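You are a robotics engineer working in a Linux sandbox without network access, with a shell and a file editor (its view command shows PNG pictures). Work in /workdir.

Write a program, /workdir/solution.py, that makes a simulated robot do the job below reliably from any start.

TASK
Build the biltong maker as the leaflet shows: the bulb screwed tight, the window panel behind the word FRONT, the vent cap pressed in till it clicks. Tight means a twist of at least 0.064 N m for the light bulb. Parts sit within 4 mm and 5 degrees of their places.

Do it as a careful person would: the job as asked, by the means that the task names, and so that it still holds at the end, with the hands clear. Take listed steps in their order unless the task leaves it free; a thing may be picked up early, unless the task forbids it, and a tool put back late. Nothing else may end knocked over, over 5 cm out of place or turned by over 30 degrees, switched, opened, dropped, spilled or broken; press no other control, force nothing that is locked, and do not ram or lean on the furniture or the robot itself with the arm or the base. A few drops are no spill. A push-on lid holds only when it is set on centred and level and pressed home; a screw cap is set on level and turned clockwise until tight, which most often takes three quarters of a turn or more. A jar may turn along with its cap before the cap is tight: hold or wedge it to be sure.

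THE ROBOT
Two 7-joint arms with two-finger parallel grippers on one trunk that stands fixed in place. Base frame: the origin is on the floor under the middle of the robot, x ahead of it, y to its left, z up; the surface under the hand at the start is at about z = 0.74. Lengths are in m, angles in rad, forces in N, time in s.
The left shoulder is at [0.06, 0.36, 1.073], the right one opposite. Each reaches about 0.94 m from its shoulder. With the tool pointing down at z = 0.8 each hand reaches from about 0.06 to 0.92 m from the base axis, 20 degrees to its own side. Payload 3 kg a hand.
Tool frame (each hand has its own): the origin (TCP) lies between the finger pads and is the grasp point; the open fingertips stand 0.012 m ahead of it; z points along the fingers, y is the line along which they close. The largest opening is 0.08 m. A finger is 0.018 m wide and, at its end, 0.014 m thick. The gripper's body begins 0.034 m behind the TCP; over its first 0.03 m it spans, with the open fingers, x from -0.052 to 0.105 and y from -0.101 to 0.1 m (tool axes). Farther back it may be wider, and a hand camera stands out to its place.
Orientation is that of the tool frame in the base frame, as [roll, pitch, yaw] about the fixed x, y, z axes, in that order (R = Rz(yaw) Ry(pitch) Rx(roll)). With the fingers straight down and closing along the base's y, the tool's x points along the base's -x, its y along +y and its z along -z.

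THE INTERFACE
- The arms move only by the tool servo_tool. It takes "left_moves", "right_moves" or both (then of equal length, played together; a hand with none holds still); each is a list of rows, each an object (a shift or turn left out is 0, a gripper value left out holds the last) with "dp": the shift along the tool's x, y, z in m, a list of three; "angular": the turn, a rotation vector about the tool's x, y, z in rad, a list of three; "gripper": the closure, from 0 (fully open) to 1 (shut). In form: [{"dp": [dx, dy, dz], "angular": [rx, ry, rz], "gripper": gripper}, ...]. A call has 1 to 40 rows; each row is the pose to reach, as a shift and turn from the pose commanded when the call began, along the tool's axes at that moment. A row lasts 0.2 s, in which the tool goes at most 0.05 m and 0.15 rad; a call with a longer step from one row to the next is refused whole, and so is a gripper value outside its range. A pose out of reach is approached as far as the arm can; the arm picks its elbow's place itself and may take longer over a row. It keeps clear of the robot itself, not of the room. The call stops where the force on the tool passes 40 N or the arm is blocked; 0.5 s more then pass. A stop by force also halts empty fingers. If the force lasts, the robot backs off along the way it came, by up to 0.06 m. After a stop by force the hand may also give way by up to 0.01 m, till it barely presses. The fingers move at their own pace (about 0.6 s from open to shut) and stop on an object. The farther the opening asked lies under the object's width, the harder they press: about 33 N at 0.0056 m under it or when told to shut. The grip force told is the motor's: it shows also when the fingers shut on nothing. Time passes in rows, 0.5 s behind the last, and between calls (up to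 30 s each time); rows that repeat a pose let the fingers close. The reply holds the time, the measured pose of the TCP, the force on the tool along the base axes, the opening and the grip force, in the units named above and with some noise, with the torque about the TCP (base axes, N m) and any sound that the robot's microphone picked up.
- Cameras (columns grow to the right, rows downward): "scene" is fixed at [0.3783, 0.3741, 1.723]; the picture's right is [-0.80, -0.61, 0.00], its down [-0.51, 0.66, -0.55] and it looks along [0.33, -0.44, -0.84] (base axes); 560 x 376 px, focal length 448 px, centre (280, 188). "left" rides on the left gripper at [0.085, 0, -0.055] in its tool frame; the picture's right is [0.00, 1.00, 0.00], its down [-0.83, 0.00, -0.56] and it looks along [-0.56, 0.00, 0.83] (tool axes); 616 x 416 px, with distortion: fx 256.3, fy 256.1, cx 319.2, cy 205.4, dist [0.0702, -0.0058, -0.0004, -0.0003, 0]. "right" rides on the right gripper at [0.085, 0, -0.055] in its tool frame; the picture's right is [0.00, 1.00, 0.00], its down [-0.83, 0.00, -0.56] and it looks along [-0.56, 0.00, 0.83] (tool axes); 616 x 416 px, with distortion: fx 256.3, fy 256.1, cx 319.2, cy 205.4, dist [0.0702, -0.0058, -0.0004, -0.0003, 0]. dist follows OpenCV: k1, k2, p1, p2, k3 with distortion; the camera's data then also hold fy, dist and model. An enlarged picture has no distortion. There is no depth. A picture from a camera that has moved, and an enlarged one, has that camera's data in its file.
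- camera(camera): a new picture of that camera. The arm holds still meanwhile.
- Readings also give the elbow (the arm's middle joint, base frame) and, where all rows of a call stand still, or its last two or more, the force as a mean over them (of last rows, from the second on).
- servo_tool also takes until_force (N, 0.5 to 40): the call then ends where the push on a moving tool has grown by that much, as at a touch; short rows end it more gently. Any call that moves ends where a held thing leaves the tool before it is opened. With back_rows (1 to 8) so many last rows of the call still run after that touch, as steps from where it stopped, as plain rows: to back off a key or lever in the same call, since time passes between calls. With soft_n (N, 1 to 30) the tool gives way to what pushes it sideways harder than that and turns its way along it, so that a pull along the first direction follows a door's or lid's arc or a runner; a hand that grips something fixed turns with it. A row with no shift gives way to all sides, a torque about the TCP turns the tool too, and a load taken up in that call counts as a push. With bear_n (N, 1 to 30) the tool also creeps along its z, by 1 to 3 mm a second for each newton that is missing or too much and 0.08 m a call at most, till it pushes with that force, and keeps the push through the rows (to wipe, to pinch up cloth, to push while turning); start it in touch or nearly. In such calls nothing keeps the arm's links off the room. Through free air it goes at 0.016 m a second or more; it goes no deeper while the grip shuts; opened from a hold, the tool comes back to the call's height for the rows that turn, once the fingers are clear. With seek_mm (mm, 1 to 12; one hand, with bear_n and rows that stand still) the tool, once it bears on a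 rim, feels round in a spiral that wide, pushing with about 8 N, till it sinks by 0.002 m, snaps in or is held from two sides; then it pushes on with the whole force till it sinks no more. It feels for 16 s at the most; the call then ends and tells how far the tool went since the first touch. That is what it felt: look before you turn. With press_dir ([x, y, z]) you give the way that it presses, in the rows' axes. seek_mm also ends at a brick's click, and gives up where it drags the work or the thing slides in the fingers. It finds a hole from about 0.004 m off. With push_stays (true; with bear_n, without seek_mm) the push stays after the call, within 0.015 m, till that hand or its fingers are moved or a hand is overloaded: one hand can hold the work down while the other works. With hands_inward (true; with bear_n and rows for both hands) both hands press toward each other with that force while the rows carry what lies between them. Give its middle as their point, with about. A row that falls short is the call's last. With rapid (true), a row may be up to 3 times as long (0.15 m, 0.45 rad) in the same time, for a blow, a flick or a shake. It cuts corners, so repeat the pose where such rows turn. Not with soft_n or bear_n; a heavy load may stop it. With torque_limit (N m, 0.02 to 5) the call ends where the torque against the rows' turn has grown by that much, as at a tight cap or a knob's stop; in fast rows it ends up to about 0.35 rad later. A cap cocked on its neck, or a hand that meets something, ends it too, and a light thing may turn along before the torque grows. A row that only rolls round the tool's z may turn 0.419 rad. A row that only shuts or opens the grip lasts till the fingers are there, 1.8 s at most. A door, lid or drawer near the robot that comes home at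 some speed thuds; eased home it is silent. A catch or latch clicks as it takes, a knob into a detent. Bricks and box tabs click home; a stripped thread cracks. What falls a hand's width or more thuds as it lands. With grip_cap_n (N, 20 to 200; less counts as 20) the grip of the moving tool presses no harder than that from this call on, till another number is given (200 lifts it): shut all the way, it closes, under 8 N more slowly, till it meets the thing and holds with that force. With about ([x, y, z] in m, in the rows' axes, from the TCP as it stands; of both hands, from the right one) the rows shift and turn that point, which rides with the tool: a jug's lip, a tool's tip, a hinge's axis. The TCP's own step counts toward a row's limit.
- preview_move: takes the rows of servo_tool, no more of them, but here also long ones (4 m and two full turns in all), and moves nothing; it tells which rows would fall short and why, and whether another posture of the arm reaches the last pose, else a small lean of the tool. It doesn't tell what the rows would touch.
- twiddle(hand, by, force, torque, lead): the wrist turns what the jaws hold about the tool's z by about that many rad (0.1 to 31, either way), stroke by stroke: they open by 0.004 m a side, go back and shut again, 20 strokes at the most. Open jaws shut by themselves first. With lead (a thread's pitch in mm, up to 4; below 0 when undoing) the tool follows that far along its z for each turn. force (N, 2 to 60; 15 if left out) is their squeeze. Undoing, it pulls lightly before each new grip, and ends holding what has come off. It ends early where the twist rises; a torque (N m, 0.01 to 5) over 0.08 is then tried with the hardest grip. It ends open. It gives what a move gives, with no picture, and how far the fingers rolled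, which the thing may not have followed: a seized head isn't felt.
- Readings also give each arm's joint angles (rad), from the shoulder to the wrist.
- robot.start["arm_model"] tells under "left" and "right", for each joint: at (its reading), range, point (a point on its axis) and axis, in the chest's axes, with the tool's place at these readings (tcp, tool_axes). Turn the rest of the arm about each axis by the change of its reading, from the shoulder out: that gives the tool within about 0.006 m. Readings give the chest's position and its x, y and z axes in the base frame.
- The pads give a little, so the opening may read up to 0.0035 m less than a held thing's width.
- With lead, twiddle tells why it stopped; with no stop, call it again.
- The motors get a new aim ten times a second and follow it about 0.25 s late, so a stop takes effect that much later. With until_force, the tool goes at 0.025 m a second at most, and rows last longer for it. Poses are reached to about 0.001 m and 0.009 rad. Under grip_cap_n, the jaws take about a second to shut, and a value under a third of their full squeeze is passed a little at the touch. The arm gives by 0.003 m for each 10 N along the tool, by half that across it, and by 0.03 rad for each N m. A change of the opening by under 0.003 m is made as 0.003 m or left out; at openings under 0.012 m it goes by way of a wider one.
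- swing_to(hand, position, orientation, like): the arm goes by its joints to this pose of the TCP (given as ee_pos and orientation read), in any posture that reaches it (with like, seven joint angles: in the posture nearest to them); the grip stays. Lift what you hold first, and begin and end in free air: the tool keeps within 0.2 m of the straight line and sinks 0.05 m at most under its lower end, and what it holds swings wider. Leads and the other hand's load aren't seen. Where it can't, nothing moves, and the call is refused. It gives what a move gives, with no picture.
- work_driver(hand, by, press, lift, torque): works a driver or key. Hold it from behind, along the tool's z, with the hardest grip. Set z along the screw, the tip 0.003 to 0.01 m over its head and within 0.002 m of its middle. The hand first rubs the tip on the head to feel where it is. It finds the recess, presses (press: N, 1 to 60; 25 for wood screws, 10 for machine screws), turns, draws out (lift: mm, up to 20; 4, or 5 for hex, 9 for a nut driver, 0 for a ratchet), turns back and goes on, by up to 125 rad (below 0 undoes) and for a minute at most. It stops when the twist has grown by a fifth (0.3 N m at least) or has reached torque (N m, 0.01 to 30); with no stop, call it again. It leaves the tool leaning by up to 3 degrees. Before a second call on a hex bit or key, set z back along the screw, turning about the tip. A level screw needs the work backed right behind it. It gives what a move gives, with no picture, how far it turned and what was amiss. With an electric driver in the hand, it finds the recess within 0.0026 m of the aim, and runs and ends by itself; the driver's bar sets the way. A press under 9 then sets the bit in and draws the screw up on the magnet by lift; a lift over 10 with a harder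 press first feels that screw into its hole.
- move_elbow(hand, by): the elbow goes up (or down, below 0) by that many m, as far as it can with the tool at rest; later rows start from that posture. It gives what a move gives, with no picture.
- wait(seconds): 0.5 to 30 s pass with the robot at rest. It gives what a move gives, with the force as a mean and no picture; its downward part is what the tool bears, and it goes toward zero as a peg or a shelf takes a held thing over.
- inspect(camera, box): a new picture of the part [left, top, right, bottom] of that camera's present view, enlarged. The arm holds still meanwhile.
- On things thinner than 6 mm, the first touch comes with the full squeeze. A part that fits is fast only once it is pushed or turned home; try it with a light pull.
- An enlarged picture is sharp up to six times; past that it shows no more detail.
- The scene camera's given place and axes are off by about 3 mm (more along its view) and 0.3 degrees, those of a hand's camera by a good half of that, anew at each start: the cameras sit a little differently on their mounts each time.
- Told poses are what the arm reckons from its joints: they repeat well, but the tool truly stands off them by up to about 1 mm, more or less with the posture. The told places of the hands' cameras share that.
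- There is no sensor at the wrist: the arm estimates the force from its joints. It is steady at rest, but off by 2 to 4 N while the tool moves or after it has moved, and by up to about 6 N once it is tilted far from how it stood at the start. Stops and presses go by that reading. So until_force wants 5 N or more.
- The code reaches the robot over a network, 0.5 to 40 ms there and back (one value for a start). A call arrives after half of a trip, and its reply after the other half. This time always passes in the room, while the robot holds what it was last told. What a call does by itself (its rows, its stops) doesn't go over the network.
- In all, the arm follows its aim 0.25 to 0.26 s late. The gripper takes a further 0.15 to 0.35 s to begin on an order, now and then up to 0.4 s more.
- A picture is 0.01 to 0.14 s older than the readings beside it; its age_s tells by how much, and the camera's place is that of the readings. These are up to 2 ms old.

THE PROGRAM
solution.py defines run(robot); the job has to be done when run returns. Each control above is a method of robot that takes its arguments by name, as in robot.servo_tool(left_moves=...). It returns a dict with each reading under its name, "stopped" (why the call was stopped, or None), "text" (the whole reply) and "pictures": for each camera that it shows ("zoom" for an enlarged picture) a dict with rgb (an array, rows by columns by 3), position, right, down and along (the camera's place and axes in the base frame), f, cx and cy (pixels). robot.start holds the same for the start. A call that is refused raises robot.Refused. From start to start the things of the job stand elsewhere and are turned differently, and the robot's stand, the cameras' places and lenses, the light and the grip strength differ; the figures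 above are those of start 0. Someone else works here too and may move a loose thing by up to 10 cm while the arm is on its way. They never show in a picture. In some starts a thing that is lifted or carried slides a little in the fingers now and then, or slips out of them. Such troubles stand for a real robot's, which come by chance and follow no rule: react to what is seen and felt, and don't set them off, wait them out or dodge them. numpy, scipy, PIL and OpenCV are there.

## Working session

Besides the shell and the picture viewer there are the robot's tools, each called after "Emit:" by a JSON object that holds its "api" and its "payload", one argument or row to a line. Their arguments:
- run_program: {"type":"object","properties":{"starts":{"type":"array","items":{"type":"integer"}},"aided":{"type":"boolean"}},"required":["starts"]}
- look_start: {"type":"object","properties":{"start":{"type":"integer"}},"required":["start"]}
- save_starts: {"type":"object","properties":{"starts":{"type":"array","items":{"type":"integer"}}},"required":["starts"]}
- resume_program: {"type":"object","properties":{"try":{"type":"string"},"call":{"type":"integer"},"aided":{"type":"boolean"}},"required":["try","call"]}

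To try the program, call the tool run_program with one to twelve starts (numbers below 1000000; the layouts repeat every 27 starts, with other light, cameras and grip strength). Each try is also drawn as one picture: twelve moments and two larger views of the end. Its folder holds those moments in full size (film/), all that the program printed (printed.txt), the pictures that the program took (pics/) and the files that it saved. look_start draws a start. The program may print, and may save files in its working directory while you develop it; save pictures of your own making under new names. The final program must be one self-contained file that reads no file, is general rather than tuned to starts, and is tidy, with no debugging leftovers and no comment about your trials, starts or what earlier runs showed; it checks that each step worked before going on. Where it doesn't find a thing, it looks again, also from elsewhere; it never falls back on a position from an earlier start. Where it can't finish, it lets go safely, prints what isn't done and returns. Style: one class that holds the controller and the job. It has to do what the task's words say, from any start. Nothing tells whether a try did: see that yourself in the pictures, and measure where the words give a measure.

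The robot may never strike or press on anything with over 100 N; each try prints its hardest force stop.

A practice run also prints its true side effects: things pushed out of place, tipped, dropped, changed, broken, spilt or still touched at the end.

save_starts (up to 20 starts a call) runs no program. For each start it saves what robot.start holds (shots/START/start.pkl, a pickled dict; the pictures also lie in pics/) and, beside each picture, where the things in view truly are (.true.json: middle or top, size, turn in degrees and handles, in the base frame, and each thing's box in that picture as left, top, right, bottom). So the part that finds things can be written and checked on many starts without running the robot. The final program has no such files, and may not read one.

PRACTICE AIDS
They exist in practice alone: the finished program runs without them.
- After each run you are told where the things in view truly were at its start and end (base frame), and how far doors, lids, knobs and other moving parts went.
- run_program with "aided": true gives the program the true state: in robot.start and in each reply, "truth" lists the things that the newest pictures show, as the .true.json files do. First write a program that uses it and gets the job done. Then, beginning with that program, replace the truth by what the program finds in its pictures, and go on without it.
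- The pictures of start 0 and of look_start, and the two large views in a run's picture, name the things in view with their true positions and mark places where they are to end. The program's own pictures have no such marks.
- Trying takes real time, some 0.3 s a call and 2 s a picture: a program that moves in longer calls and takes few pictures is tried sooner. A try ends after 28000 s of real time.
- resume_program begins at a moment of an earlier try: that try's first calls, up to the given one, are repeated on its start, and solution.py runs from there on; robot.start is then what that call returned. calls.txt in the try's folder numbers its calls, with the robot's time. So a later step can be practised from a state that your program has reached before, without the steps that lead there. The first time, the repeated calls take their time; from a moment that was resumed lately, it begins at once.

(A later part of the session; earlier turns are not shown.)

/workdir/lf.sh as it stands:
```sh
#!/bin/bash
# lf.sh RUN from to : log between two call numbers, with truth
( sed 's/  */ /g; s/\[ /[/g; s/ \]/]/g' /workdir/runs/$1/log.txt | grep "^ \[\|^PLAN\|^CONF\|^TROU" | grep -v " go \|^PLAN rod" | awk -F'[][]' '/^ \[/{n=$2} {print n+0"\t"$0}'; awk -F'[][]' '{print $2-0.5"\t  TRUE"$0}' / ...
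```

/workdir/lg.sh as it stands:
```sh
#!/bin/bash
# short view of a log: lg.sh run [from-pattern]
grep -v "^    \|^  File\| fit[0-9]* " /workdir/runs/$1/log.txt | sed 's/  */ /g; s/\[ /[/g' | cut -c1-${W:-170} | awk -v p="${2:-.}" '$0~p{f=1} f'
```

```bash
cd /workdir; cat src/50_handle.py src/70_steps.py src/90_run.py
```

```text
    # Handling

    def strain(self, hand, poses, width, things):
        """A cost for how near the worst tool pose along the first axis comes to the limits."""
        things = things + self.arm_at(OTHER[hand], tool(PARK[OTHER[hand]]))
        spare, body, tip = self.margins(hand, poses.reshape(-1, 4, 4), width, things)
        cost = shortfall(spare, 0.04) + shortfall(spare, 0.012) + shortfall(body, 0.012) + shortfall(tip, 0.003)
        return cost.reshape(poses.shape[:-2]).max(0)

    def passing_costs(self, lefts, rights):
        """For each meeting place and each grip of each hand, the cost of both holding a panel there."""
        key = lefts.tobytes(), rights.tobytes()
        if key not in self.passes:
            costs = []
            for meeting in MEETINGS:
                limbs = self.limbs("right", meeting @ rights)
                gaps = np.array([np.min([clearance(places, boxes, self.arm_at("left", pose))
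                                         for places, boxes in limbs], 0) for pose in meeting @ lefts])
                left, right = (shortfall(arm_links(hand, self.shoulders[hand], meeting @ grips)[0], 0.04)
                               for hand, grips in zip(HANDS, (lefts, rights)))
                costs.append(left[:, None] + right + shortfall(gaps - 0.005, 0.02))
            self.passes[key] = np.array(costs)
        return self.passes[key]

    def lifting(self, item):
        """The poses by which a part leaves its place: in the holder, a panel goes along its slot."""
        if not any(self.rides_on(item, holder) for holder in self.all_of("holder")):
            return np.array([shift(z=0.05) @ item.pose])
        back = -0.07 * np.sign(item.pose[0, 0])
        return item.pose @ np.array([shift(z=0.04), shift(back, 0, PANEL_HEIGHT + 0.015)])

    def taking_costs(self, hand, item, grips, things):
        """For each grip, the cost of taking a part from where it is."""
        poses = [item.pose @ grips @ shift(z=-STANDOFF), item.pose @ grips,
                 *self.lifting(item)[:, None] @ grips]
        return self.strain(hand, np.array(poses), HANDLING[item.kind].opening, things)

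    def placing_costs(self, hand, item, grips, way, things):
        """For each spin and grip, the cost of taking a part through the poses of the way."""
        poses = np.array(way)[:, None, None] @ HANDLING[item.kind].spins[:, None] @ grips
        poses = np.concatenate([poses, poses[-1:] @ shift(z=-RETREAT / 2)])
        return self.strain(hand, poses, HANDLING[item.kind].opening, things)

    def plan(self, item, way, things):
        """The best way to get a part through the poses of the way, the last one being its seat.

        It gives the cost, the hand and grip that take the part, the hand and grip that place it,
        and the spin with which it goes into the seat.
        """
        how, holder = HANDLING[item.kind], self.hand_with(item)
        grips, costs = how.grips, how.costs
        if holder:
            grips, costs = np.array([item.pivot, *grips]), np.r_[0, costs]
            take = {hand: np.full(len(grips), np.inf) for hand in HANDS}
            take[holder][0] = 0
        else:
            take = {hand: self.taking_costs(hand, item, grips, things) for hand in HANDS}
        place = {hand: self.placing_costs(hand, item, grips, way, things) for hand in HANDS}
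        plans = []
        for giver, taker in (*zip(HANDS, HANDS), *OTHER.items()):
            if giver == taker:
                link = np.where(np.eye(len(grips)), 0, np.inf)[None]
            elif item.kind in PANELS and min(plan.cost for plan in plans) > HANDOVER:
                both = self.passing_costs(grips, grips)
                link = HANDOVER + costs + (both if giver == "left" else both.transpose(0, 2, 1))
            else:
                break
            total = (costs + take[giver])[:, None] + link + place[taker].min(0)
            meeting, first, second = np.unravel_index(total.argmin(), total.shape)
            plans.append(SimpleNamespace(
                cost=total.min(), giver=giver, first=grips[first], meeting=MEETINGS[meeting],
                hand=taker, grip=grips[second], spin=how.spins[place[taker][:, second].argmin()]))
        return min(plans, key=lambda plan: plan.cost)

    def spot(self, hand, item, sigma):
        """Tells whether the hand's camera shows the part about where it should be, and fits it."""
        return self.refit([self.look(hand, skin_of(item))], (item, sigma))

    def grasp(self, hand, item, grip, sigma):
        """Goes to the part, looks where exactly it is, and shuts the fingers on it."""
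        how = HANDLING[item.kind]
        onward = [] if self.held[OTHER[hand]] else self.lifting(item) @ grip
        self.travel(hand, item.pose @ grip @ shift(z=-STANDOFF), item.pose @ grip, *onward)
        if not self.spot(hand, item, sigma):
            raise RuntimeError(f"the {item.kind} is not where it was seen")
        self.set_width(hand, how.opening)
        goal = item.pose @ grip
        if self.move(hand, goal @ shift(z=-0.035), step=0.012, until_force=15):
            self.move(hand, goal, step=0.005, until_force=10)
        there = (distance(self.pose(hand), goal) < 4 and self.spot(hand, item, sigma)
                 and distance(goal, item.pose @ grip) < MOST_SKEW)
        if there:
            self.call("servo_tool", **{hand + "_moves": [{"gripper": 1}] * 3}, grip_cap_n=how.force)
        if not there or abs(self.width(hand) - how.width + 0.001) > min(0.004, how.width / 2):
            self.release(hand, how.opening)
            raise RuntimeError(f"the fingers didn't get round the {item.kind}")
        if not self.hand_with(item):
            item.home = goal @ inverse(grip)
        item.grip = item.pivot = grip
        self.held = {hand: item, OTHER[hand]: None}

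    def lift(self, hand):
        """Lifts the held part; a panel that lags behind in the fingers is let down again."""
        item = self.held[hand]
        first, *rest = self.lifting(item) @ item.pivot
        self.move(hand, first, step=0.006)
        if item.kind in PANELS:
            self.fit_held(hand, [self.look(hand)])
            if distance(item.pivot, item.grip) > MOST_SKEW:
                self.set_down(hand)
                raise RuntimeError(f"the {item.kind} slid in the fingers")
        for pose in rest:
            self.move(hand, pose, step=0.016)

    def release(self, hand, opening):
        """Opens the fingers and draws them back."""
        self.forget_hold(hand)
        self.set_width(hand, opening)
        self.move(hand, self.pose(hand) @ shift(z=-RETREAT), step=0.012)

    def pass_on(self, item, meeting, grip):
        """Hands a panel to the other hand, which takes it with this grip."""
        giver = self.hand_with(item)
        self.travel(giver, meeting @ item.pivot, meeting @ item.pivot)
        self.grasp(OTHER[giver], item, grip, SLID)
        self.release(giver, HANDLING[item.kind].opening + 0.02)

    def give_up_grip(self, item):
        """Ends a grip that is of no more use: a panel is passed on, any other part put back."""
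        giver, how = self.hand_with(item), HANDLING[item.kind]
        if item.kind in PANELS:
            pair = [item.pivot[None] if hand == giver else how.grips for hand in HANDS]
            costs = self.passing_costs(*pair).reshape(len(MEETINGS), -1) + how.costs
            meeting, grip = np.unravel_index(costs.argmin(), costs.shape)
            self.pass_on(item, MEETINGS[meeting], how.grips[grip])
        else:
            self.put_back(giver)

    def fetch(self, item, entry, path):
        """Takes a part in by the poses of the entry, so that it can go on along the path."""
        plan = self.plan(item, entry + path, self.others(item))
        if plan.cost >= FORBIDDEN:
            if self.hand_with(item):
                self.give_up_grip(item)
            elif item.kind == "rod":
                self.lay_aside(item, entry + path, self.base.pose)
            raise RuntimeError(f"there is no way to get the {item.kind} to its place")
        if not self.hand_with(item):
            self.sounds = []
            self.grasp(plan.giver, item, plan.first, STANDING if item.kind in PANELS else ROUGHLY)
            self.lift(plan.giver)
        if plan.hand != plan.giver:
            self.pass_on(item, plan.meeting, plan.grip)
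        item.grip = item.pivot
        course = np.array(entry + path[-1:]) @ plan.spin @ item.grip
        self.travel(plan.hand, *course, course[-1] @ shift(z=-RETREAT))
        self.move(plan.hand, *course[:-1], step=0.012)
        return plan.hand, plan.spin

    def sight(self, hand, anchors, directions):
        """Looks at the held part and at what it goes into, with both cameras, and fits them."""
        item, views = self.held[hand], []
        frame = skin_of(item, *(anchor for anchor, _ in anchors))
        away = 0.2 + np.ptp(item.shape.skin[:, 2]) * 0.6
        for azimuth, elevation in directions:
            views.append(self.observe(OTHER[hand], skin_of(item), SIDE[hand] * azimuth, elevation,
                                      away, frame, views))
        self.fit_held(hand, [self.look(hand), *views], *anchors)
        if max(anchor.quality for anchor, _ in anchors) < FOUND:
            raise RuntimeError(f"the {item.kind}'s seat is not where it should be")
        if item.quality < FOUND:
            raise RuntimeError(f"the {item.kind} is not to be seen in the fingers")

    def insert(self, hand, poses):
        """Takes the held part through the poses till it bears, and tells whether it is then down.

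        On its way down it stops at a light touch; sideways it may push a little harder.
        """
        def sinking(leg):
            way = leg[1][:3, 3] - leg[0][:3, 3]
            return -way[2] > np.linalg.norm(way[:2])

        item = self.held[hand]
        goals = [pose @ item.pivot for pose in (*poses, shift(z=-0.003) @ poses[-1])]
        self.move(hand, goals[0], step=0.008)
        for downward, legs in groupby(zip(goals, goals[1:]), sinking):
            stops = [end for _, end in legs]
            if not self.move(hand, *stops, step=0.004, until_force=6 if downward else 12):
                break
        low, high = HANDLING[item.kind].bearing
        return low < self.pose(hand)[2, 3] - goals[-2][2, 3] < high

    def install(self, item, seats, entry, path, anchors, directions, across, shove=(0, 0, 0)):
        """Fetches a part, sets it into its seat, lets go and checks that it has settled there.

        path gives the poses into the seat for a grip; the part is seen from the directions, as
        azimuths toward the holding hand and elevations, at the entry's last pose. Where it doesn't
        go down, it is seen anew and tried a little to either side, across. Once down, it is shoved.
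        """
        item.seats = seats
        if not self.hand_with(item) and self.seat_of(item) is not None and self.seated(item, anchors):
            return
        hand, spin = self.fetch(item, entry, path(np.eye(4)))
        for nudge in (0, 1, -1, 2, -2):
            self.sight(hand, anchors, directions)
            if distance(item.pivot, item.grip) > MOST_SKEW:
                hand, spin = self.fetch(item, entry, path(np.eye(4)))
                self.sight(hand, anchors, directions)
            poses = path(spin @ item.pivot)
            aside = shift(*poses[-1][:3, :3] @ np.multiply(across, nudge))
            if self.insert(hand, [aside @ pose @ spin for pose in poses]):
                break
            rise = shift(z=poses[0][2, 3] - item.pose[2, 3])
            self.move(hand, rise @ self.pose(hand), entry[-1] @ spin @ item.pivot, step=0.006)
        else:
            raise RuntimeError(f"the {item.kind} doesn't go into its seat")
        if np.any(shove):
            self.move(hand, shift(*shove) @ self.pose(hand), step=0.002)
        self.release(hand, HANDLING[item.kind].opening)
        if not self.seated(item, anchors):
            raise RuntimeError(f"the {item.kind} has not settled in its seat")

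    def seat_of(self, item):
        """The seat that a part lies in, if any."""
        found = inverse(self.base.pose) @ item.pose
        seat = min((seat @ spin for seat in item.seats for spin in HANDLING[item.kind].spins),
                   key=lambda pose: np.abs(pose - found).sum())
        foot = item.shape.skin[item.shape.skin[:, 2] == item.shape.skin[:, 2].min()]
        rise = apply(found, foot)[:, 2] - apply(seat, foot)[:, 2]
        near = np.linalg.norm((found - seat)[:2, 3]) < SEATED_ASIDE
        return seat if near and -SEATED_BELOW < rise.min() <= rise.max() < SEATED_ABOVE else None

    def seated(self, item, anchors):
        """Looks whether a part lies in a seat; if so, it counts as built in from now on."""
        parts, item.seat = [item, *(anchor for anchor, _ in anchors)], None
        views = [self.look(hand, skin_of(*parts)) for hand in HANDS]
        for directions in ([], [(30, 50), (-30, 50)]):
            views += self.look_round(item, directions)
            self.refit(views, (item, SET_DOWN), *anchors)
            item.seat = self.seat_of(item) if item.quality > FOUND else None
            if item.seat is not None:
                return True
        return False

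    def come_over(self, item, point, width, tilts=(0,)):
        """Takes the hand that gets there best to above a point of a built-in part.

        It gives the hand, and the tool's pose at that point.
        """
        poses = np.array([tool(point, *angles) for angles in product(range(-90, 91, 30), tilts)])
        course = np.array([shift(z=RETREAT) @ poses, poses])
        costs = np.array([self.strain(hand, course, width, self.others(item))
                          + [distance(self.pose(hand), pose) / 1000 for pose in poses]
                          for hand in HANDS])
        side, best = np.unravel_index(costs.argmin(), costs.shape)
        self.travel(HANDS[side], *course[:, best])
        self.set_width(HANDS[side], width)
        return HANDS[side], poses[best]

    def put_back(self, hand):
        """Sets the held part down where it was taken from, or on what it meets above that place."""
        item = self.held[hand]
        way = np.array([*self.lifting(thing(item.kind, item.home))[::-1], item.home]) @ item.pivot
        self.travel(hand, *way)
        self.move(hand, *way[1:], step=0.005, until_force=6)
        self.release(hand, HANDLING[item.kind].opening)

    def set_down(self, hand):
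        """Lowers the held part till it bears on whatever is below, and lets go."""
        item = self.held[hand]
        self.move(hand, shift(z=TABLE - skin_of(item)[:, 2].min()) @ self.pose(hand), step=0.005, until_force=6)
        self.release(hand, HANDLING[item.kind].opening)

    def preparations(self):
        """The steps that make room for the hands, each with the part that it moves."""
        yield self.clear_base, None
        for rod in self.rods_by_distance():
            yield self.make_room, rod
        yield self.draw_base_near, None

    def steps(self):
        """The steps in the leaflet's order, each with its name and the kind of part it fetches."""
        return [("set the bulb in", self.set_bulb, "bulb"),
                ("screw the bulb tight", self.tighten_bulb, None),
                ("lay the drip pan on", self.lay_pan, "pan"),
                ("stand the back panel in", self.stand_wide, "back"),
                ("stand the window panel in", self.stand_wide, "window"),
                *(("stand a gauze panel in", partial(self.stand_gauze, end=end), "gauze")
                  for end in (-1, 1)),
                *[("hang a rod", self.hang_rod, "rod")] * 3,
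                ("put the lid on", self.put_lid, "lid"),
                ("set the vent cap in", self.set_cap, "cap"),
                ("press the vent cap till it clicks", self.press_cap, None)]

    def loose(self, kind):
        """The part of this kind that is to be fetched next."""
        parts = self.rods_by_distance() if kind == "rod" else self.all_of(kind)
        return next((part for part in parts if part.seat is None), None)

    def succeeds(self, action, *arguments):
        try:
            action(*arguments)
        except (RuntimeError, self.robot.Refused) as trouble:
            print(f"Trouble: {trouble}.")
            return False
        return True

    def attempt(self, step, part):
        """Does a step, looking the table over anew after each mishap; tells whether it got done."""
        for count in range(ATTEMPTS):
            if count and step != self.survey and not self.succeeds(self.find_again, part):
                continue
            if self.succeeds(step, *([part] if part else [])):
                return True
        self.let_go()
        return False

    def let_go(self):
        """Sets down whatever is still held."""
        for hand in HANDS:
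            if self.held[hand] and not self.succeeds(self.put_back, hand) and self.held[hand]:
                self.succeeds(self.set_down, hand)

    def build(self):
        to_do = self.steps()
        self.rise()
        if self.attempt(self.survey, None):
            for step, part in self.preparations():
                self.attempt(step, part)
            while to_do and self.attempt(to_do[0][1], self.loose(to_do[0][2])):
                to_do.pop(0)
        for hand in HANDS:
            self.succeeds(self.park, hand)
        left = ", ".join(name for name, _, _ in to_do)
        print(f"Not done: {left}." if left else "The biltong maker is built.")


def run(robot):
    Builder(robot).build()
```

```bash
cd /workdir; cat src/60_job.py
```

```text
    # The job

    def on_base(self, item, points=(0, 0, 0)):
        """Points of a thing, in the base's frame."""
        return apply(inverse(self.base.pose) @ item.pose, points)

    def anchors(self, *kinds):
        """The base and the panels of these kinds that stand in it, with how far they may be off."""
        panels = [(panel, LEANING) for panel in self.all_of(*kinds) if panel.seat is not None]
        return [(self.base, NEARLY), *panels]

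    def set_bulb(self, bulb):
        def over(height):
            return self.base.pose @ shift(z=SOCKET_TOP + height)

        def path(_):
            return [over(0.004), *swaying(over(-0.005), 0.0015, 0.0015), over(-0.008), over(-0.01)]

        self.install(bulb, [shift(z=SOCKET_TOP - 0.01)], [over(0.09), over(0.012)], path,
                     self.anchors(), [(25, 25), (-25, 35)], (0.002, 0, 0))

    def tighten_bulb(self):
        bulb, opening = self.all_of("bulb")[0], HANDLING["bulb"].opening
        foot = SOCKET_TOP + np.clip(self.on_base(bulb)[2] - SOCKET_TOP + 0.002, -0.019, -0.01)
        point = apply(self.base.pose, (0, 0, foot + BULB_GRIP))
        hand, grip = self.come_over(bulb, point, opening + 0.01)
        self.move(hand, grip, step=0.006, until_force=10)
        self.set_width(hand, opening)
        turning = (self.call("twiddle", hand=hand, by=25, torque=0.18, lead=2.8) for _ in range(4))
        tight = any("torque" in (reply["stopped"] or "") for reply in turning)
        self.release(hand, opening)
        if not tight:
            raise RuntimeError("the bulb has not come tight")
        bulb.seats = [shift(z=SOCKET_TOP - 0.019)]
        bulb.pose = self.base.pose @ bulb.seats[0]
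        if not self.seated(bulb, self.anchors()):
            raise RuntimeError("the bulb is not all the way in")

    def lay_pan(self, pan):
        seat = shift(z=UPRIGHT_TOP)

        def path(grip):
            place, edge = self.base.pose @ seat, (0.05 * np.sign(grip[0, 3]), 0, 0)
            return [*edge_first(place, edge, 7, PEG_TOP - UPRIGHT_TOP, 0.004, 0.0013), place]

        entry = [self.base.pose @ shift(z=PEG_TOP + 0.025)]
        self.install(pan, [seat], entry, path, self.anchors(), [(30, 25), (90, 35)], (0.0015, 0, 0))

    def stand_wide(self, panel):
        end = 1 if panel.kind == "back" else -1
        lean = 15 * (end * self.base.pose[0, 0] > 0)
        seat = wide_seat(end)

        def place(out=0.0, up=0.0, inward=0.0):
            return self.base.pose @ seat @ shift(0, out, up) @ turn("x", inward)

        def path(grip):
            edge = (WIDE_HALF * np.sign(grip[0, 3]), 0, 0)
            over, *inside = edge_first(place(), edge, 4, BASE_TOP - GROOVE_FLOOR, 0.008, 0.002)
            return [over, *swaying(shift(z=-0.004) @ over), *inside,
                    place(0, 0.005), place(0.0016, 0.003, 0.5), place(0.0016, 0, 0.5)]

        entry = [place(0.025, 0.145, lean), place(0.012, 0.085, lean / 2), place(0.004, 0.042)]
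        self.install(panel, [seat], entry, path, self.anchors(), [(45, 25), (90, 30)],
                     (0, 0.001, 0), shove=0.002 * place()[:3, 1])

    def stand_gauze(self, panel, end):
        seat = gauze_seat(end)

        def place(along=0.0, out=0.0, up=0.0):
            return self.base.pose @ seat @ shift(along, -out, up)

        def path(grip):
            lead, up = np.sign(grip[0, 3]), BASE_TOP - GROOVE_FLOOR + 0.005
            corner = (lead * GAUZE_HALF, PANEL_HALF, 0)
            stops = [(-0.003, 0.016, 6, 9), (-0.003, 0, 6, 9), (0.0015, 0, 6, 9), (0.0015, 0, 0, 9), (0, 0, 0, 9)]
            poses = [place(lead * along, out, up) @ about(corner, turn("z", lead * yaw) @ turn("x", lean))
                     for along, out, yaw, lean in stops]
            return [*poses, *swaying(shift(z=-0.0045) @ poses[-1]), place(0, 0, up - 0.009) @ turn("x", 6),
                    place(0, 0, up - 0.011), place(0, 0, 0.005), place(0, -0.0012, 0.003), place(0, -0.0012)]

        entry = [place(0, 0.045, 0.045) @ turn("x", 5)]
        self.install(panel, [seat], entry, path, self.anchors("back", "window"),
                     [(60, 50), (0, 25)], (0, 0.001, 0))

    def taking_cost(self, rod, things):
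        return self.plan(rod, [shift(z=0.06) @ rod.pose], things).cost

    def clear_base(self):
        """Draws the base back if a rod lies so close by it that the fingers can't get round that."""
        rods = self.all_of("rod")
        if max(self.taking_cost(rod, self.others(*rods)) for rod in rods) >= FORBIDDEN:
            self.drag_base(self.base_place(self.base_start[:3, 3] + (0.025, 0, 0), self.others(self.base)))

    def work_place(self):
        """Where the base is to stand: where it is, unless that is hard to reach."""
        if self.base_start[0, 3] < EASY_REACH:
            return self.base.pose
        shoulder = self.shoulders["left" if self.base_start[1, 3] > 0 else "right"]
        return self.base_place(shoulder, self.others(self.base, *self.all_of("rod")))

    def make_room(self, rod):
        """Lays a rod aside if the hand couldn't get at it once the panels stand."""
        rods, goal = self.rods_by_distance(), self.work_place()
        taken_before = rods[:[other is rod for other in rods].index(True) + 1]
        way, things = [goal @ rod_seat(0)], self.others(self.base, *taken_before) + [walls(goal)]
        if self.hand_with(rod) or self.plan(rod, way, things).cost > AWKWARD:
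            self.lay_aside(rod, way, goal)

    def draw_base_near(self):
        if np.linalg.norm(self.work_place() - self.base.pose) > 0.005:
            self.drag_base(self.work_place())

    def rods_by_distance(self):
        """The loose rods, the farthest from the base first."""
        rods = [rod for rod in self.all_of("rod") if rod.seat is None]
        return sorted(rods, key=lambda rod: -np.linalg.norm(self.on_base(rod)))

    def base_place(self, wish, things):
        """The free place nearest to the wish to which the base may be moved from its first one."""
        steps = np.array([step for step in product(np.arange(-0.04, 0.041, 0.002), repeat=2)
                          if np.hypot(*step) < BASE_PLAY])
        places = np.array([shift(*step) @ self.base_start for step in steps])
        gaps = clearance(places, box(0.085, 0.125, (0.001, BASE_TOP))[None], things)
        away = np.linalg.norm((places[:, :3, 3] - wish), axis=1)
        return places[(away + 0.01 * shortfall(gaps - 0.002, 0.002)).argmin()]

    def drag_base(self, goal):
        plan = self.plan(self.base, [goal], self.others(self.base))
        self.grasp(plan.hand, self.base, plan.grip, NEARLY)
        self.move(plan.hand, goal @ plan.grip, step=0.003, until_force=30)
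        self.release(plan.hand, HANDLING["base"].opening + 0.01)
        middle = apply(self.base.pose, [(0, 0, BASE_TOP)])
        views = [self.observe(plan.hand, middle, azimuth, 60, 0.3, skin_of(self.base)) for azimuth in (30, -30)]
        if not self.refit(views, (self.base, ROUGHLY)) or distance(self.base.pose, goal) > 8:
            raise RuntimeError("the base is not where it was to go")

    def free_place(self, rod, way, base_pose):
        """A spot of bare table for a rod, from which it can go the way into a box at this pose."""
        xs, ys = (np.arange(low, high, 0.02) for low, high in WORKSPACE)
        places = np.array([shift(x, y, TABLE + ROD_RADIUS) @ turn("z", yaw)
                           for x, y, yaw in product(xs, ys, (0, 90))])
        room, now = box(0.035, ROD_HALF + 0.025, ROD_RADIUS), self.others(rod)
        spots = np.array([apply(place, box_skin(room, 0.02))[:, :2] for place in places])
        bare = bare_table(self.views, spots).all(1)
        places = places[bare & (clearance(places, room[None], now) > 0)]
        how, later = HANDLING["rod"], self.others(rod, self.base) + [walls(base_pose)]
        plain = places @ np.array([tool((0, 0, 0.006), yaw) for yaw in (90, -90)])[:, None]
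        laying, hanging = [], []
        for hand in HANDS:
            there = self.strain(hand, plain[None], 2 * how.opening, later + [self.base]).min(0)
            taking = (how.costs + self.taking_costs(hand, rod, how.grips, now)).min()
            placing = (how.costs + self.placing_costs(hand, rod, how.grips, way, later)).min()
            laying.append(there + {None: taking, hand: 0}.get(self.hand_with(rod), FORBIDDEN))
            hanging.append(there + placing)
        away = np.linalg.norm(places[:, :3, 3] - rod.pose[:3, 3], axis=1)
        likely = np.argsort(np.min(laying, 0) + np.min(hanging, 0) + away)[:15:3]
        costs = [away[i] + self.plan(rod, [shift(z=0.03) @ places[i], places[i]], now).cost
                 + self.plan(thing("rod", places[i]), way, later).cost for i in likely]
        if min(costs, default=FORBIDDEN) >= FORBIDDEN:
            raise RuntimeError("there is no place to lay a rod aside")
        return places[likely[np.argmin(costs)]]

    def lay_aside(self, rod, way, base_pose):
        place = self.free_place(rod, way, base_pose)
        hand, spin = self.fetch(rod, [shift(z=0.03) @ place], [place])
        self.insert(hand, [shift(z=height) @ place @ spin for height in (0.012, 0.003)])
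        self.release(hand, HANDLING["rod"].opening + 0.004)
        rod.pose = rod.home = place

    def hang_rod(self, rod):
        """Hangs a rod in the first free pair of notches that it can be got to with ease."""
        def effort(seat):
            way = [self.base.pose @ shift(z=up) @ seat for up in (0.05, 0)]
            return max(self.plan(rod, way, self.others(rod)).cost, AWKWARD)

        taken = [other.seat[0, 3] for other in self.all_of("rod") if other.seat is not None]
        seats = [seat for seat in map(rod_seat, (1, -1, 0)) if seat[0, 3] not in taken]
        seat = min(seats, key=effort)

        def path(grip):
            faces = [self.on_base(panel, (0, PANEL_HALF, PANEL_HEIGHT))[1] for panel in self.all_of("gauze")]
            place, play = self.base.pose @ seat @ shift(y=np.mean(faces)), np.ptp(faces) / 2 - ROD_HALF
            pushed_back = np.sign(faces) * np.maximum(np.abs(faces), ROD_HALF)
            final = self.base.pose @ seat @ shift(y=pushed_back.mean())
            edge = (0, ROD_HALF * (1 if grip[1, 2] > 0 else -1), 0)
            poses = edge_first(place, edge, 6, PANEL_HEIGHT - NOTCH_FLOOR, 0.005 - play, 0.002 + abs(play))
            return [*poses, final @ shift(z=0.015), final]

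        entry = [self.base.pose @ seat @ shift(z=0.05)]
        self.install(rod, seats, entry, path, self.anchors("gauze"), [(0, 30)], (0.001, 0, 0))

    def put_lid(self, lid):
        seat = shift(z=BOX_TOP - LID_RIM)

        def path(_):
            faces = [(0, y, PANEL_HEIGHT) for y in (-PANEL_HALF, PANEL_HALF)]
            tops = np.vstack([self.on_base(panel, faces) for panel in self.all_of(*PANELS)])[:, :2]
            lead = np.where(tops.max(0) + tops.min(0) > 0, 1, -1)
            near, far = (tops * lead).max(0) - LID_INNER, (tops * lead).min(0) + LID_INNER
            dipped = about((*lead * LID_INNER, LID_RIM), turn("y", 4 * lead[0]) @ turn("x", -2.5 * lead[1]))
            wide, snug = lead * (near + 0.005), lead * (np.minimum(near, far) - (0.003, 0.0015))
            stops = [(wide, 0.014), (wide, 0.004), (snug, 0.004), ((0, 0), 0.003), ((0, 0), 0)]
            poses = [self.base.pose @ seat @ shift(*place, up) for place, up in stops]
            return [*(pose @ dipped for pose in poses[:3]), *poses[2:]]

        entry = [self.base.pose @ shift(z=BOX_TOP + 0.04)]
        self.install(lid, [seat], entry, path, self.anchors(*PANELS), [(60, 5), (0, 10)],
                     (0.001, 0.001, 0))

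    def set_cap(self, cap):
        lid, collar = self.all_of("lid")[0], shift(z=COLLAR_TOP)

        def path(_):
            return [lid.pose @ collar @ shift(z=height) for height in (0.004, -0.004)]

        seat, entry = lid.seat @ collar @ shift(z=-0.008), [lid.pose @ collar @ shift(z=0.012)]
        self.install(cap, [seat], entry, path, [(self.base, NEARLY), (lid, NEARLY)],
                     [(75, 15), (0, 15)], (0.0015, 0, 0))

    def press_cap(self):
        """Presses on the cap's middle with the shut fingertips."""
        cap = self.all_of("cap")[0]
        point = apply(self.base.pose @ cap.seat, (0, 0, CAP_TOP + FINGERTIP))
        hand, touch = self.come_over(cap, point, 0.0, (0, 15, 30))
        self.move(hand, shift(z=0.012) @ touch, step=0.012)
        self.move(hand, shift(z=-0.004) @ touch, step=0.003, until_force=6)
        self.call("servo_tool", **{hand + "_moves": [{}] * 15}, bear_n=30,
                  press_dir=(-self.pose(hand)[2, :3]).tolist())
        self.move(hand, shift(z=RETREAT) @ self.pose(hand), step=0.012)
        self.set_width(hand, OPEN)
        if not any("snap" in sound or "click" in sound for sound in self.sounds):
            raise RuntimeError("the cap has not clicked")
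```

```bash
cd /workdir; cat src/30_motion.py; cat src/17_grips.py
```

```text
def wide_seat(end):
    """The seat of the back panel (1) or the window (-1) in the base's frame."""
    return shift(end * GROOVE_X, 0, GROOVE_FLOOR) @ turn("z", -90 * end)


def gauze_seat(end):
    return shift(0, end * GROOVE_Y, GROOVE_FLOOR) @ turn("z", 90 + 90 * end)


def rod_seat(notch):
    return shift(notch * NOTCH_PITCH, 0, GROOVE_FLOOR + NOTCH_FLOOR + ROD_RADIUS)


def walls(base_pose):
    """The room that the four panels will take, with some to spare."""
    return obstacle(base_pose, *(corners for side in (1, -1) for corners in (
        box((side * 0.063, side * 0.082), 0.122, (0, BOX_TOP)),
        box(0.082, (side * 0.09, side * 0.122), (0, BOX_TOP)))))


CLUTTER = obstacle(np.eye(4), box((0.4, 2), 2, (0, TABLE + COLLAR_TOP)))


class Builder:
    """The robot's controller, what it knows of the table, and the steps of the job."""

    def __init__(self, robot):
        self.robot, self.now = robot, robot.start
        chest = shift(*self.now["chest position"])
        chest[:3, :3] = np.transpose(self.now["chest axes"])
        self.models = {hand: {**self.now["arm_model"][hand], "chest": chest} for hand in HANDS}
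        self.shoulders = {hand: apply(chest, self.models[hand]["point"][0]) for hand in HANDS}
        self.lenses = self.now["pictures"]
        self.mounts = {hand: np.eye(4) for hand in HANDS}
        self.held = dict.fromkeys(HANDS)
        self.courses = {hand: [] for hand in HANDS}
        self.room = [obstacle(np.eye(4), box((0.4, 2), 2, (0, TABLE - GRAZE)))]
        self.things = []
        self.base = self.base_start = None
        self.views = []
        self.passes = {}
        self.sounds = []

    # Moving

    def call(self, name, **arguments):
        reply = getattr(self.robot, name)(**arguments)
        self.now = {**self.now, **reply}
        self.sounds += [line for line in reply["text"].splitlines() if line.startswith("heard")]
        for hand, item in self.held.items():
            if item:
                item.pose = self.pose(hand) @ inverse(item.pivot)
                if (self.width(hand) < min(HANDLING[item.kind].width, 2 * PANEL_HALF) / 2
                        or "left the tool" in (reply.get("stopped") or "")):
                    self.forget_hold(hand)
                    raise RuntimeError(f"the {item.kind} slipped out of the fingers")
        return reply

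    def forget_hold(self, hand):
        if self.held[hand]:
            self.held[hand].pivot, self.held[hand] = np.eye(4), None

    def hand_with(self, item):
        return next((hand for hand in HANDS if self.held[hand] is item), None)

    def pose(self, hand):
        return shift(*self.now[hand + "_ee_pos"]) @ turn("xyz", np.degrees(self.now[hand + "_orientation"]))

    def width(self, hand):
        return self.now[hand + "_width"]

    def joints(self, hand):
        return np.array(self.now[hand + "_joint angles"])

    def others(self, *items):
        return [other for other in self.things if not any(other is item for item in items)]

    def arm(self, hand):
        """The hand and its arm where they are, as obstacles."""
        links = links_at(hand, self.models[hand], [self.joints(hand)])
        return [obstacle(self.pose(hand), *hand_boxes(self.width(hand))),
                *(obstacle(poses[0], *boxes) for poses, boxes in links)]

    def arm_at(self, hand, *poses):
        """The hand and its arm at each of the tool poses, with the elbow up, as obstacles."""
        return [obstacle(place, *boxes) for places, boxes in self.limbs(hand, np.array(poses)) for place in places]

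    def limbs(self, hand, poses):
        return [(poses, hand_boxes(OPEN)), *arm_links(hand, self.shoulders[hand], poses)[1]]

    def margins(self, hand, poses, width, things, load=None):
        """For each tool pose: the reach to spare, the arm's clearance, and that of fingers and load."""
        spare, links = arm_links(hand, self.shoulders[hand], poses)
        things, boxes = things + self.room, hand_boxes(width)
        body = [clearance(poses, boxes[:5], things)]
        body += [clearance(places, corners, things) for places, corners in links]
        tip = clearance(poses, boxes[5:], things)
        if load:
            tip = np.minimum(tip, clearance(poses @ inverse(load.pivot), load.shape.boxes, things))
        return spare, np.min(body, axis=0), tip

    def follow(self, hand, path, width=None, **options):
        """Sends the tool through the poses, one to a row, and tells whether it got through."""
        grip = {} if width is None else {"gripper": float(np.clip(1 - width / OPEN, 0, 1))}
        for first in range(0, len(path), 40):
            part = path[first:first + 40]
            steps = [untwist(inverse(self.pose(hand)) @ pose) for pose in part]
            rows = [{"dp": step[:3].tolist(), "angular": step[3:].tolist(), **grip} for step in steps]
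            self.call("servo_tool", **{hand + "_moves": rows}, **options)
            if self.now["stopped"] or distance(self.pose(hand), part[-1]) > 10:
                return False
        return True

    def move(self, hand, *goals, step=None, **options):
        """Moves the tool straight from goal to goal."""
        stops = [tool_angles(hand, pose) for pose in (self.pose(hand), *goals)]
        step = step or (0.022 if self.held[hand] else 0.038)
        return self.follow(hand, path_through(stops, step, ease=True), **options)

    def set_width(self, hand, width):
        closure = float(np.clip(1 - width / OPEN, 0, 1))
        self.call("servo_tool", **{hand + "_moves": [{"gripper": closure}, {}]})

    def path_to(self, hand, *stops):
        """The tool's pose, and from there on the poses by which it passes the stops."""
        here = self.pose(hand)
        return np.concatenate([here[None], path_through([tool_angles(hand, here), *stops], 0.02)])

    def lack_of_room(self, hand, way, things, berth):
        """How far a way is from being clear; near its ends it may be as tight as it is there."""
        path = self.path_to(hand, *way)
        ramp = 0.004 * np.arange(len(path)) - 0.003
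        margins = np.array(self.margins(hand, path, self.width(hand), things, self.held[hand]))
        wanted = np.minimum(margins[:, :1] + ramp, margins[:, -1:] + ramp[::-1])
        wanted = np.minimum(wanted, [[0.012], [0.018], [berth]])
        return ((wanted - margins) * np.where(margins > 0.003, 0.5, 1)).max()

    def route(self, hand, goal, things, berth=0.018, bends=0):
        """How far the best way to the goal is from being clear, and its stops, as tool angles.

        The fingers and what they hold keep the given berth from the things. If no plain way is
        clear, the best one is bent so many times at random, and each change for the better is kept.
        """
        ways = ways_between(tool_angles(hand, self.pose(hand)), tool_angles(hand, goal))
        least, best, random = np.inf, None, np.random.default_rng(0)
        for way in ways + [None] * bends:
            way = way or bent(best, random)
            lack = self.lack_of_room(hand, way, things, berth)
            if lack < least:
                least, best = lack, way
            if lack <= 0:
                break
        return least, best

    def travel(self, hand, *course):
        """Takes the tool to the first pose of a course, ready to go on straight through the rest."""
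        other, things = OTHER[hand], self.others(self.held[hand])
        self.courses[hand] = course
        if not self.held[other] and not self.parked(other) and self.crosses(hand, course, things):
            self.park(other)
        self.go(hand, course[0], things)
        if len(course) > 1:
            path = self.path_to(hand, *(tool_angles(hand, pose) for pose in course[1:]))
            self.swing(hand, self.best_swing(hand, path, things + self.arm(other), 10)[2])

    def crosses(self, hand, course, things):
        """Whether the way to a course, or the course itself, leads close by the other arm."""
        _, way = self.route(hand, course[0], things)
        path = self.path_to(hand, *way, *(tool_angles(hand, pose) for pose in course))
        _, *alone = self.margins(hand, path, OPEN, [], self.held[hand])
        _, *beside = self.margins(hand, path, OPEN, self.arm(OTHER[hand]), self.held[hand])
        return (np.array(beside) < np.minimum(alone, 0.03)).any()

    def go(self, hand, goal, things):
        things = things + self.arm(OTHER[hand])
        wishes = [([CLUTTER], 0.04, 0), ([CLUTTER], 0.018, 100), ([], 0.018, 400)]
        for clutter, berth, bends in wishes[not self.held[hand]:]:
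            lack, way = self.route(hand, goal, things + clutter, berth, bends)
            if lack <= 0:
                break
        if lack > 0.01:
            raise RuntimeError(f"the {hand} hand finds no clear way")
        for stop in way[1:]:
            self.advance(hand, stop, things)

    def advance(self, hand, end, things):
        """Goes one leg of a way, in parts if the elbow would else drift into something."""
        path = self.path_to(hand, end)
        cost, lack, swing = self.best_swing(hand, path, things, 30)
        if cost > 0.003 and len(path) > 6:
            self.advance(hand, (tool_angles(hand, path[0]) + end) / 2, things)
            self.advance(hand, end, things)
        elif lack > 0.02:
            raise RuntimeError(f"the {hand} elbow finds no clear way")
        else:
            self.swing(hand, swing)
            if not self.move(hand, path[-1]):
                raise RuntimeError(f"the {hand} hand was stopped on its way")

    def best_swing(self, hand, path, things, swivel_left):
        """How to swing the elbow so that it stays clear, though it drifts round, along the path.

        It gives a cost, the clearance or reach that is still lacking, and the joint angles to pass.
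        At the path's end the elbow should be no farther round than swivel_left.
        """
        def gaps(links):
            return np.min([clearance(places, boxes, things + self.room) for places, boxes in links], 0)

        model, options = self.models[hand], []
        wanted = np.minimum(gaps(arm_links(hand, self.shoulders[hand], path)[1]) - 0.004, 0.025)
        for third in (self.joints(hand)[2], 0, 0.3, -0.3, 0.6, -0.6, 0.9, -0.9):
            swing = joints_round(model, self.joints(hand), third)
            postures, miss = joints_along(model, swing[-1], path)
            before, after = (gaps(links_at(hand, model, part)) for part in (swing, postures))
            lack = max(min(before[0], wanted[0]) - before.min(), (wanted - after).max(), miss - 0.002, 0)
            drift = max(abs(swivel_of(model, postures[-1])) - swivel_left, 40 * (abs(postures[-1][2]) - 1), 0)
            options.append((lack + drift / 2000, lack, swing))
            if options[-1][0] < 0.001:
                break
        return min(options, key=lambda option: option[0])

    def swing(self, hand, postures):
        """Swings the elbow through the postures, in steps so small that the tool keeps its place."""
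        place = {"position": self.now[hand + "_ee_pos"], "orientation": self.now[hand + "_orientation"]}
        for angles in postures[:0:-12][::-1]:
            self.call("swing_to", hand=hand, like=angles.tolist(), **place)

    def parked(self, hand):
        return np.linalg.norm(self.pose(hand)[:3, 3] - PARK[hand]) < 0.02

    def park(self, hand):
        self.go(hand, tool(PARK[hand]), self.others(self.held[hand]))


def handling(kind, grips, width, spins, force=100, play=0.012, bearing=(-0.006, 0.003), held=HELD):
    """How a kind of part is handled.

    grips are tool poses in the part's frame, each with a cost; the camera may be on either side.
    width is the part's width between the pads, and play how much wider the fingers open for it.
    spins are the motions after which the part fits its seat as before, and bearing is the range of
    heights over its seat in which it counts as down. held is how far it may be off in the fingers.
    """
    poses = np.array([pose @ turn("z", side) for pose, _ in grips for side in (0, 180)])
    costs = np.array([cost + extra for _, cost in grips for extra in (0, 0.02)])
    costs += shortfall(clearance(poses, hand_boxes(OPEN)[:5], [thing(kind, np.eye(4))]), 0.008)
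    return SimpleNamespace(grips=poses[costs < FORBIDDEN], costs=costs[costs < FORBIDDEN], width=width,
                           opening=width + play, spins=np.array(spins), force=force, bearing=bearing, held=held)


def turns(axis, step):
    return [turn(axis, angle) for angle in range(0, 360, step)]


def wide_handling(kind):
    """The farther from its middle a wide panel is held, the more it creeps round between the pads."""
    holds = product((0.001, 0.035, 0.05), (0.006, 0.011, 0.016, 0.02, 0.024), (0, 15, 30, 38, 45))
    grips = [(end @ tool((-offset, 0, PANEL_HEIGHT - depth), tilt=tilt),
              80 * offset ** 2 + 1700 * (0.024 - depth) ** 2)
             for end, (offset, depth, tilt) in product(turns("z", 180), holds)]
    return handling(kind, grips, 2 * PANEL_HALF, turns("z", 180))


def gauze_handling():
    """A gauze panel is held over one of the teeth on its ledge."""
    middle = shift(y=(LEDGE_OUT - PANEL_HALF) / 2)
    grips = [(middle @ end @ tool((-offset, 0, height), tilt=tilt),
              4 * abs(offset) + 20 * (height - 0.214) + tilt / 500)
             for end, offset, height, tilt
             in product(turns("z", 180), (-0.0175, 0.0175, 0.045), (0.214, 0.219), (0, 8, 15, 30, 38, 45))]
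    return handling("gauze", grips, LEDGE_OUT + PANEL_HALF, [np.eye(4)])


def round_handling(kind, heights, radius, tilts, spins, **options):
    """A round part is held at the first of the heights at which the fingers have room."""
    grips = [(tool((0, 0, height + tilt * 0.0001), yaw, tilt), tilt / 60 + 0.3 * rank)
             for (rank, height), yaw, tilt in product(enumerate(heights), range(0, 360, 30), tilts)]
    return handling(kind, grips, 2 * radius, spins, **options)


def pan_handling():
    grips = [(side @ tool((-0.0495, along, PAN_TOP), yaw=90), 10 * abs(along))
             for side, along in product(turns("z", 180), (0, 0.03, -0.03))]
    return handling("pan", grips, 0.003, turns("z", 180), play=0.018)


def rod_handling():
    """A rod is round, so the hand may lean to either side of it, and differently in its seat."""
    holds = (0, 0), (0.03, 0), (0.06, 0), (0.09, 0), (0, 25), (0.09, 25)
    grips = [(end @ turn("y", roll) @ tool((0, -offset, rise), 90, tilt),
              6 * offset + tilt / 100 + abs(roll) / 100 + 35 * (rise + 0.001))
             for end, roll, (offset, tilt), rise
             in product(turns("z", 180), (0, 10, -10, 25, -25), holds, (-0.001, 0.003, 0.0065))]
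    spins = [turn("y", roll) @ end for roll in (0, 10, -10, 20, -20) for end in turns("z", 180)]
    return handling("rod", grips, 2 * ROD_RADIUS, spins, play=0.006, bearing=(-0.006, 0.007))


def base_handling():
    grips = [(tool((0, side * 0.0662, UPRIGHT_TOP - 0.012), tilt=tilt), tilt / 100)
             for side, tilt in product((1, -1), (0, 20))]
    return handling("base", grips, 0.012, [np.eye(4)])


HANDLING = {
    "bulb": round_handling("bulb", (BULB_CENTRE + 0.002, BULB_GRIP), BULB_RADIUS, [0],
                           turns("z", 30), force=20, bearing=(-0.0025, 0.003), held=ROLLED),
    "cap": round_handling("cap", (0.017, 0.023, 0.028), CAP_RADIUS, (0, 15, 30), turns("z", 30),
                          play=0.014),
    "lid": round_handling("lid", [LID_TOP + 0.0135], COLLAR_RADIUS, (0, 12, 24), turns("z", 180),
                          play=0.02),
    "back": wide_handling("back"), "window": wide_handling("window"), "gauze": gauze_handling(),
    "pan": pan_handling(), "rod": rod_handling(), "base": base_handling(),
}
MEETINGS = [shift(0.54, 0, 0.85) @ turn("z", yaw) for yaw in (-110, -70, 70, 110)]


def slides(item):
    """Poses to which a held part may have slid between the pads."""
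    motions = [np.eye(4), shift(0.01), shift(-0.01), shift(z=0.01)]
    motions += [turn("y", way * angle) for angle in (8, 16, 24, 32) for way in (1, -1)]
    sunk = [shift(z=-depth) @ item.pose for depth in (0.018, 0.027)]
    return [*(item.pose @ item.pivot @ np.array(motions) @ inverse(item.pivot)), *sunk]


def edge_first(seat, edge, tilt, depth, back, snug):
    """The poses that take a part into a seat of this depth, leading with the given point.

    Tilted, and set back from the wall, the part dips that point into the seat. It then goes snug
    up to the wall, which leaves all the play to its other end, and is levelled.
    """
    toward, up = unit(np.multiply(edge, (1, 1, 0))), np.array([0, 0, 1])
    dipped = about(edge, twist(np.r_[0, 0, 0, np.radians(tilt) * np.cross(up, toward)]))
    stops = [(-back, depth + 0.004), (-back, depth - 0.005), (snug, depth - 0.005)]
    poses = [seat @ shift(*(along * toward + height * up)) for along, height in stops]
    return [*(pose @ dipped for pose in poses), poses[-1]]


def swaying(rim, across=0.0025, along=0.0):
    """Poses that sink slowly past the one at the rim of a seat, swaying so as to drop into it."""
    angles = np.radians(np.arange(12) * (120 if along else 180))
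    heights = np.linspace(0.002, -0.0025, len(angles))
    return [shift(z=height) @ rim @ shift(along * np.sin(angle), across * np.cos(angle))
            for angle, height in zip(angles, heights)]
```

```bash
cd /workdir; cat w/a5.py; ./lg.sh 041_start87 | head -30; W=150 ./lf.sh 041_start102 195 262
```

```text
"the survey's search on logged overview pictures, against the truth"
from data import *
from multiprocessing import Pool
NM={'base':'grooved base','lid':'vented lid','holder':'panel holder','pan':'drip pan','rest':'rod rest','rod':'hanging rod','bulb':'light bulb','cap':'vent cap'}
def one(name):
    r=Run(name);V,L,F,M=r.fit(1);V=V[6:];b=offline(r.dir+('/s0.pkl' if os.path.exists(r.dir+'/s0.pkl') else '/fail1.pkl'));b.things=[];out=name
    for v in V: v.camera=v.tool@b.mounts[v.hand]@v.lens
    for kind in ("base", "lid", "holder", "pan", "rest", "rod", "rod", "rod", "bulb", "cap"):
        it=b.search(V,kind,b.things)
        if not it: out+=f' {kind} NONE';continue
        b.things.append(it);T=[t for t in r.truth if t[1]==NM[kind] and t[0]<20]
        e=min(np.linalg.norm(t[2][:2]-it.pose[:2,3]) for t in T);out+=f' {kind[:2]} {e*1e3:.0f}/{it.quality*100:.0f}/{likeness(V,it)*100:.0f}'
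        if kind=='holder': b.things+=b.in_slots(it,'window')
    return out
if __name__=='__main__':
    for o in Pool(2).map(one,sys.argv[1:] or RUNS): P(o)
 [3] t=5 go left [0.6 0.27 1.23 0. 0. -8. ] elbow y 0.34 sw -0 cpu 0.0
 [5] t=7 go right [0.6 -0.4 1.23 0. 0. -8. ] elbow y -0.37 sw -0 cpu 0.0
 [7] t=10 go right [0.62 -0.1 1.23 0. 0. -8. ] elbow y -0.30 sw 3 cpu 0.0
 [9] t=14 go right [0.71 0.01 1. 15. 0. 5. ] elbow y -0.25 sw 7 cpu 0.1
 [11] t=18 go right [0.78 -0.05 1.02 80. 0. 20. ] elbow y -0.31 sw 19 cpu 0.1
 [13] t=21 go right [0.67 0.03 0.98 0. 0. 17. ] elbow y -0.23 sw 1 cpu 0.1
 [15] t=25 go right [0.52 -0.45 1.2 0. 0. -0. ] elbow y -0.38 sw 5 cpu 0.1
 [16] t=28 go left [0.76 0.04 1.03 -15. 0. 8. ] elbow y 0.26 sw -5 cpu 0.1
 [18] t=31 go left [0.78 0.12 1. -80. 0. 5. ] elbow y 0.31 sw -13 cpu 0.1
 [20] t=35 go left [0.67 0.03 0.98 0. 0. 17. ] elbow y 0.26 sw -1 cpu 0.1
 [22] t=40 go left [0.75 0.52 1.11 -78.93 0. 5. ] elbow y 0.43 sw -3 cpu 0.1
 [24] t=41 go left [0.69 0.52 1.15 -48.93 0. 5. ] elbow y 0.41 sw -1 cpu 0.0
TROUBLE [25] the holder doesn't hold two wide and two gauze panels

 [26] t=45 go left [0.6 0.27 1.23 0. 0. -8. ] elbow y 0.35 sw -1 cpu 0.0
 [28] t=48 go right [0.6 -0.4 1.23 0. 0. -8. ] elbow y -0.36 sw -1 cpu 0.0
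 [30] t=50 go right [0.62 -0.1 1.23 0. 0. -8. ] elbow y -0.29 sw 0 cpu 0.0
 [32] t=55 go right [0.71 0.01 1. 15. 0. 5. ] elbow y -0.23 sw 0 cpu 0.1
 [34] t=59 go right [0.78 -0.05 1.02 80. 0. 20. ] elbow y -0.30 sw 13 cpu 0.1
 [36] t=62 go right [0.67 0.03 0.98 0. 0. 17. ] elbow y -0.22 sw -4 cpu 0.1
 [38] t=67 go right [0.52 -0.45 1.2 0. 0. -0. ] elbow y -0.40 sw 8 cpu 0.1
 [39] t=69 go left [0.76 0.04 1.03 -15. 0. 8. ] elbow y 0.27 sw -9 cpu 0.1
 [41] t=72 go left [0.78 0.12 1. -80. 0. 5. ] elbow y 0.32 sw -17 cpu 0.1
 [43] t=76 go left [0.67 0.03 0.98 0. 0. 17. ] elbow y 0.27 sw -4 cpu 0.1
 [45] t=80 go left [0.65 0.35 1.15 -4.12 0. 5. ] elbow y 0.36 sw -0 cpu 0.1
 [47] t=82 go left [0.63 0.27 1.12 25.88 0. 17. ] elbow y 0.34 sw 1 cpu 0.0
==== s0 call 48 t=82
==== survey
PLAN rod cost 0.00 left [0, 0, -1, -90, 0, 0] spin 0 cpu 1.5
PLAN rod cost 0.00 left [0, 0, -1, -90, 0, 0] spin 0 cpu 1.3
  TRUE[206] gauze panel [0.546, -0.003, 0.968] yaw -110.0 tilt 1
 [206] fit30 gauze [0.5421 -0.0018 0.8504] ypr [-109.86 0.08 0.55] q 0.56
 [210] fit31 gauze [0.5421 -0.0015 0.8508] ypr [-109.9 0.3 0.57] q 0.56
 [211] GRIP gauze w 0.02 f 23.4
 [216] servo_tool LOST row 10 (right hand): the force on the tool passed its limit at 40 N (the readings are from after the stop); the commanded pose 
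TROUBLE [216] the gauze slipped out of the fingers
  TRUE[218] gauze panel [0.743, -0.143, 0.856] yaw 3.0 tilt 8
 [230] follow_up True gauze [0.8005 0.2997 0.7482] ypr [6.82 -0. -1.79] q 0.60
 [230] SEARCH 1 gauze
 [230] follow_up True gauze [0.7435 -0.1641 0.7409] ypr [2.91 0.04 -5.48] q 0.56
PLAN gauze cost 0.07 right [-18, 6, 214, 0, 0, 0] spin 0 cpu 0.3
 [233] fit32 gauze [0.7438 -0.1649 0.7409] ypr [2.98 0.04 -5.5] q 0.26
 [236] servo_tool right: STOP=row 7 (right hand):  F=[0.8, -0.3, 0.9] w=0.0319 []
TROUBLE [238] the fingers didn't get round the gauze
 [249] follow_up True gauze [0.8004 0.2997 0.7483] ypr [6.82 0. -1.76] q 0.60
 [249] SEARCH 2 gauze
 [249] follow_up True gauze [0.7442 -0.1652 0.741] ypr [3.94 0.05 -8.07] q 0.26
PLAN gauze cost 0.07 right [-18, 6, 214, 0, 0, 0] spin 0 cpu 0.3
 [253] fit33 gauze [0.7447 -0.1653 0.7411] ypr [3.75 0.04 -8.27] q 0.68
 [257] fit34 gauze [0.7443 -0.1649 0.741] ypr [3.87 0.05 -8.16] q 0.59
 [258] GRIP gauze w 0.02 f 24.7
 [259] servo_tool LOST row 9 (right hand): the held thing left the tool; the commanded pose is now the measured one 0 []
TROUBLE [259] the gauze slipped out of the fingers
  TRUE[261] window panel [0.674, -0.021, 0.87] yaw -90.0 tilt 2
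  TRUE[261] gauze panel [0.732, -0.14, 0.856] yaw 6.0 tilt 7
```

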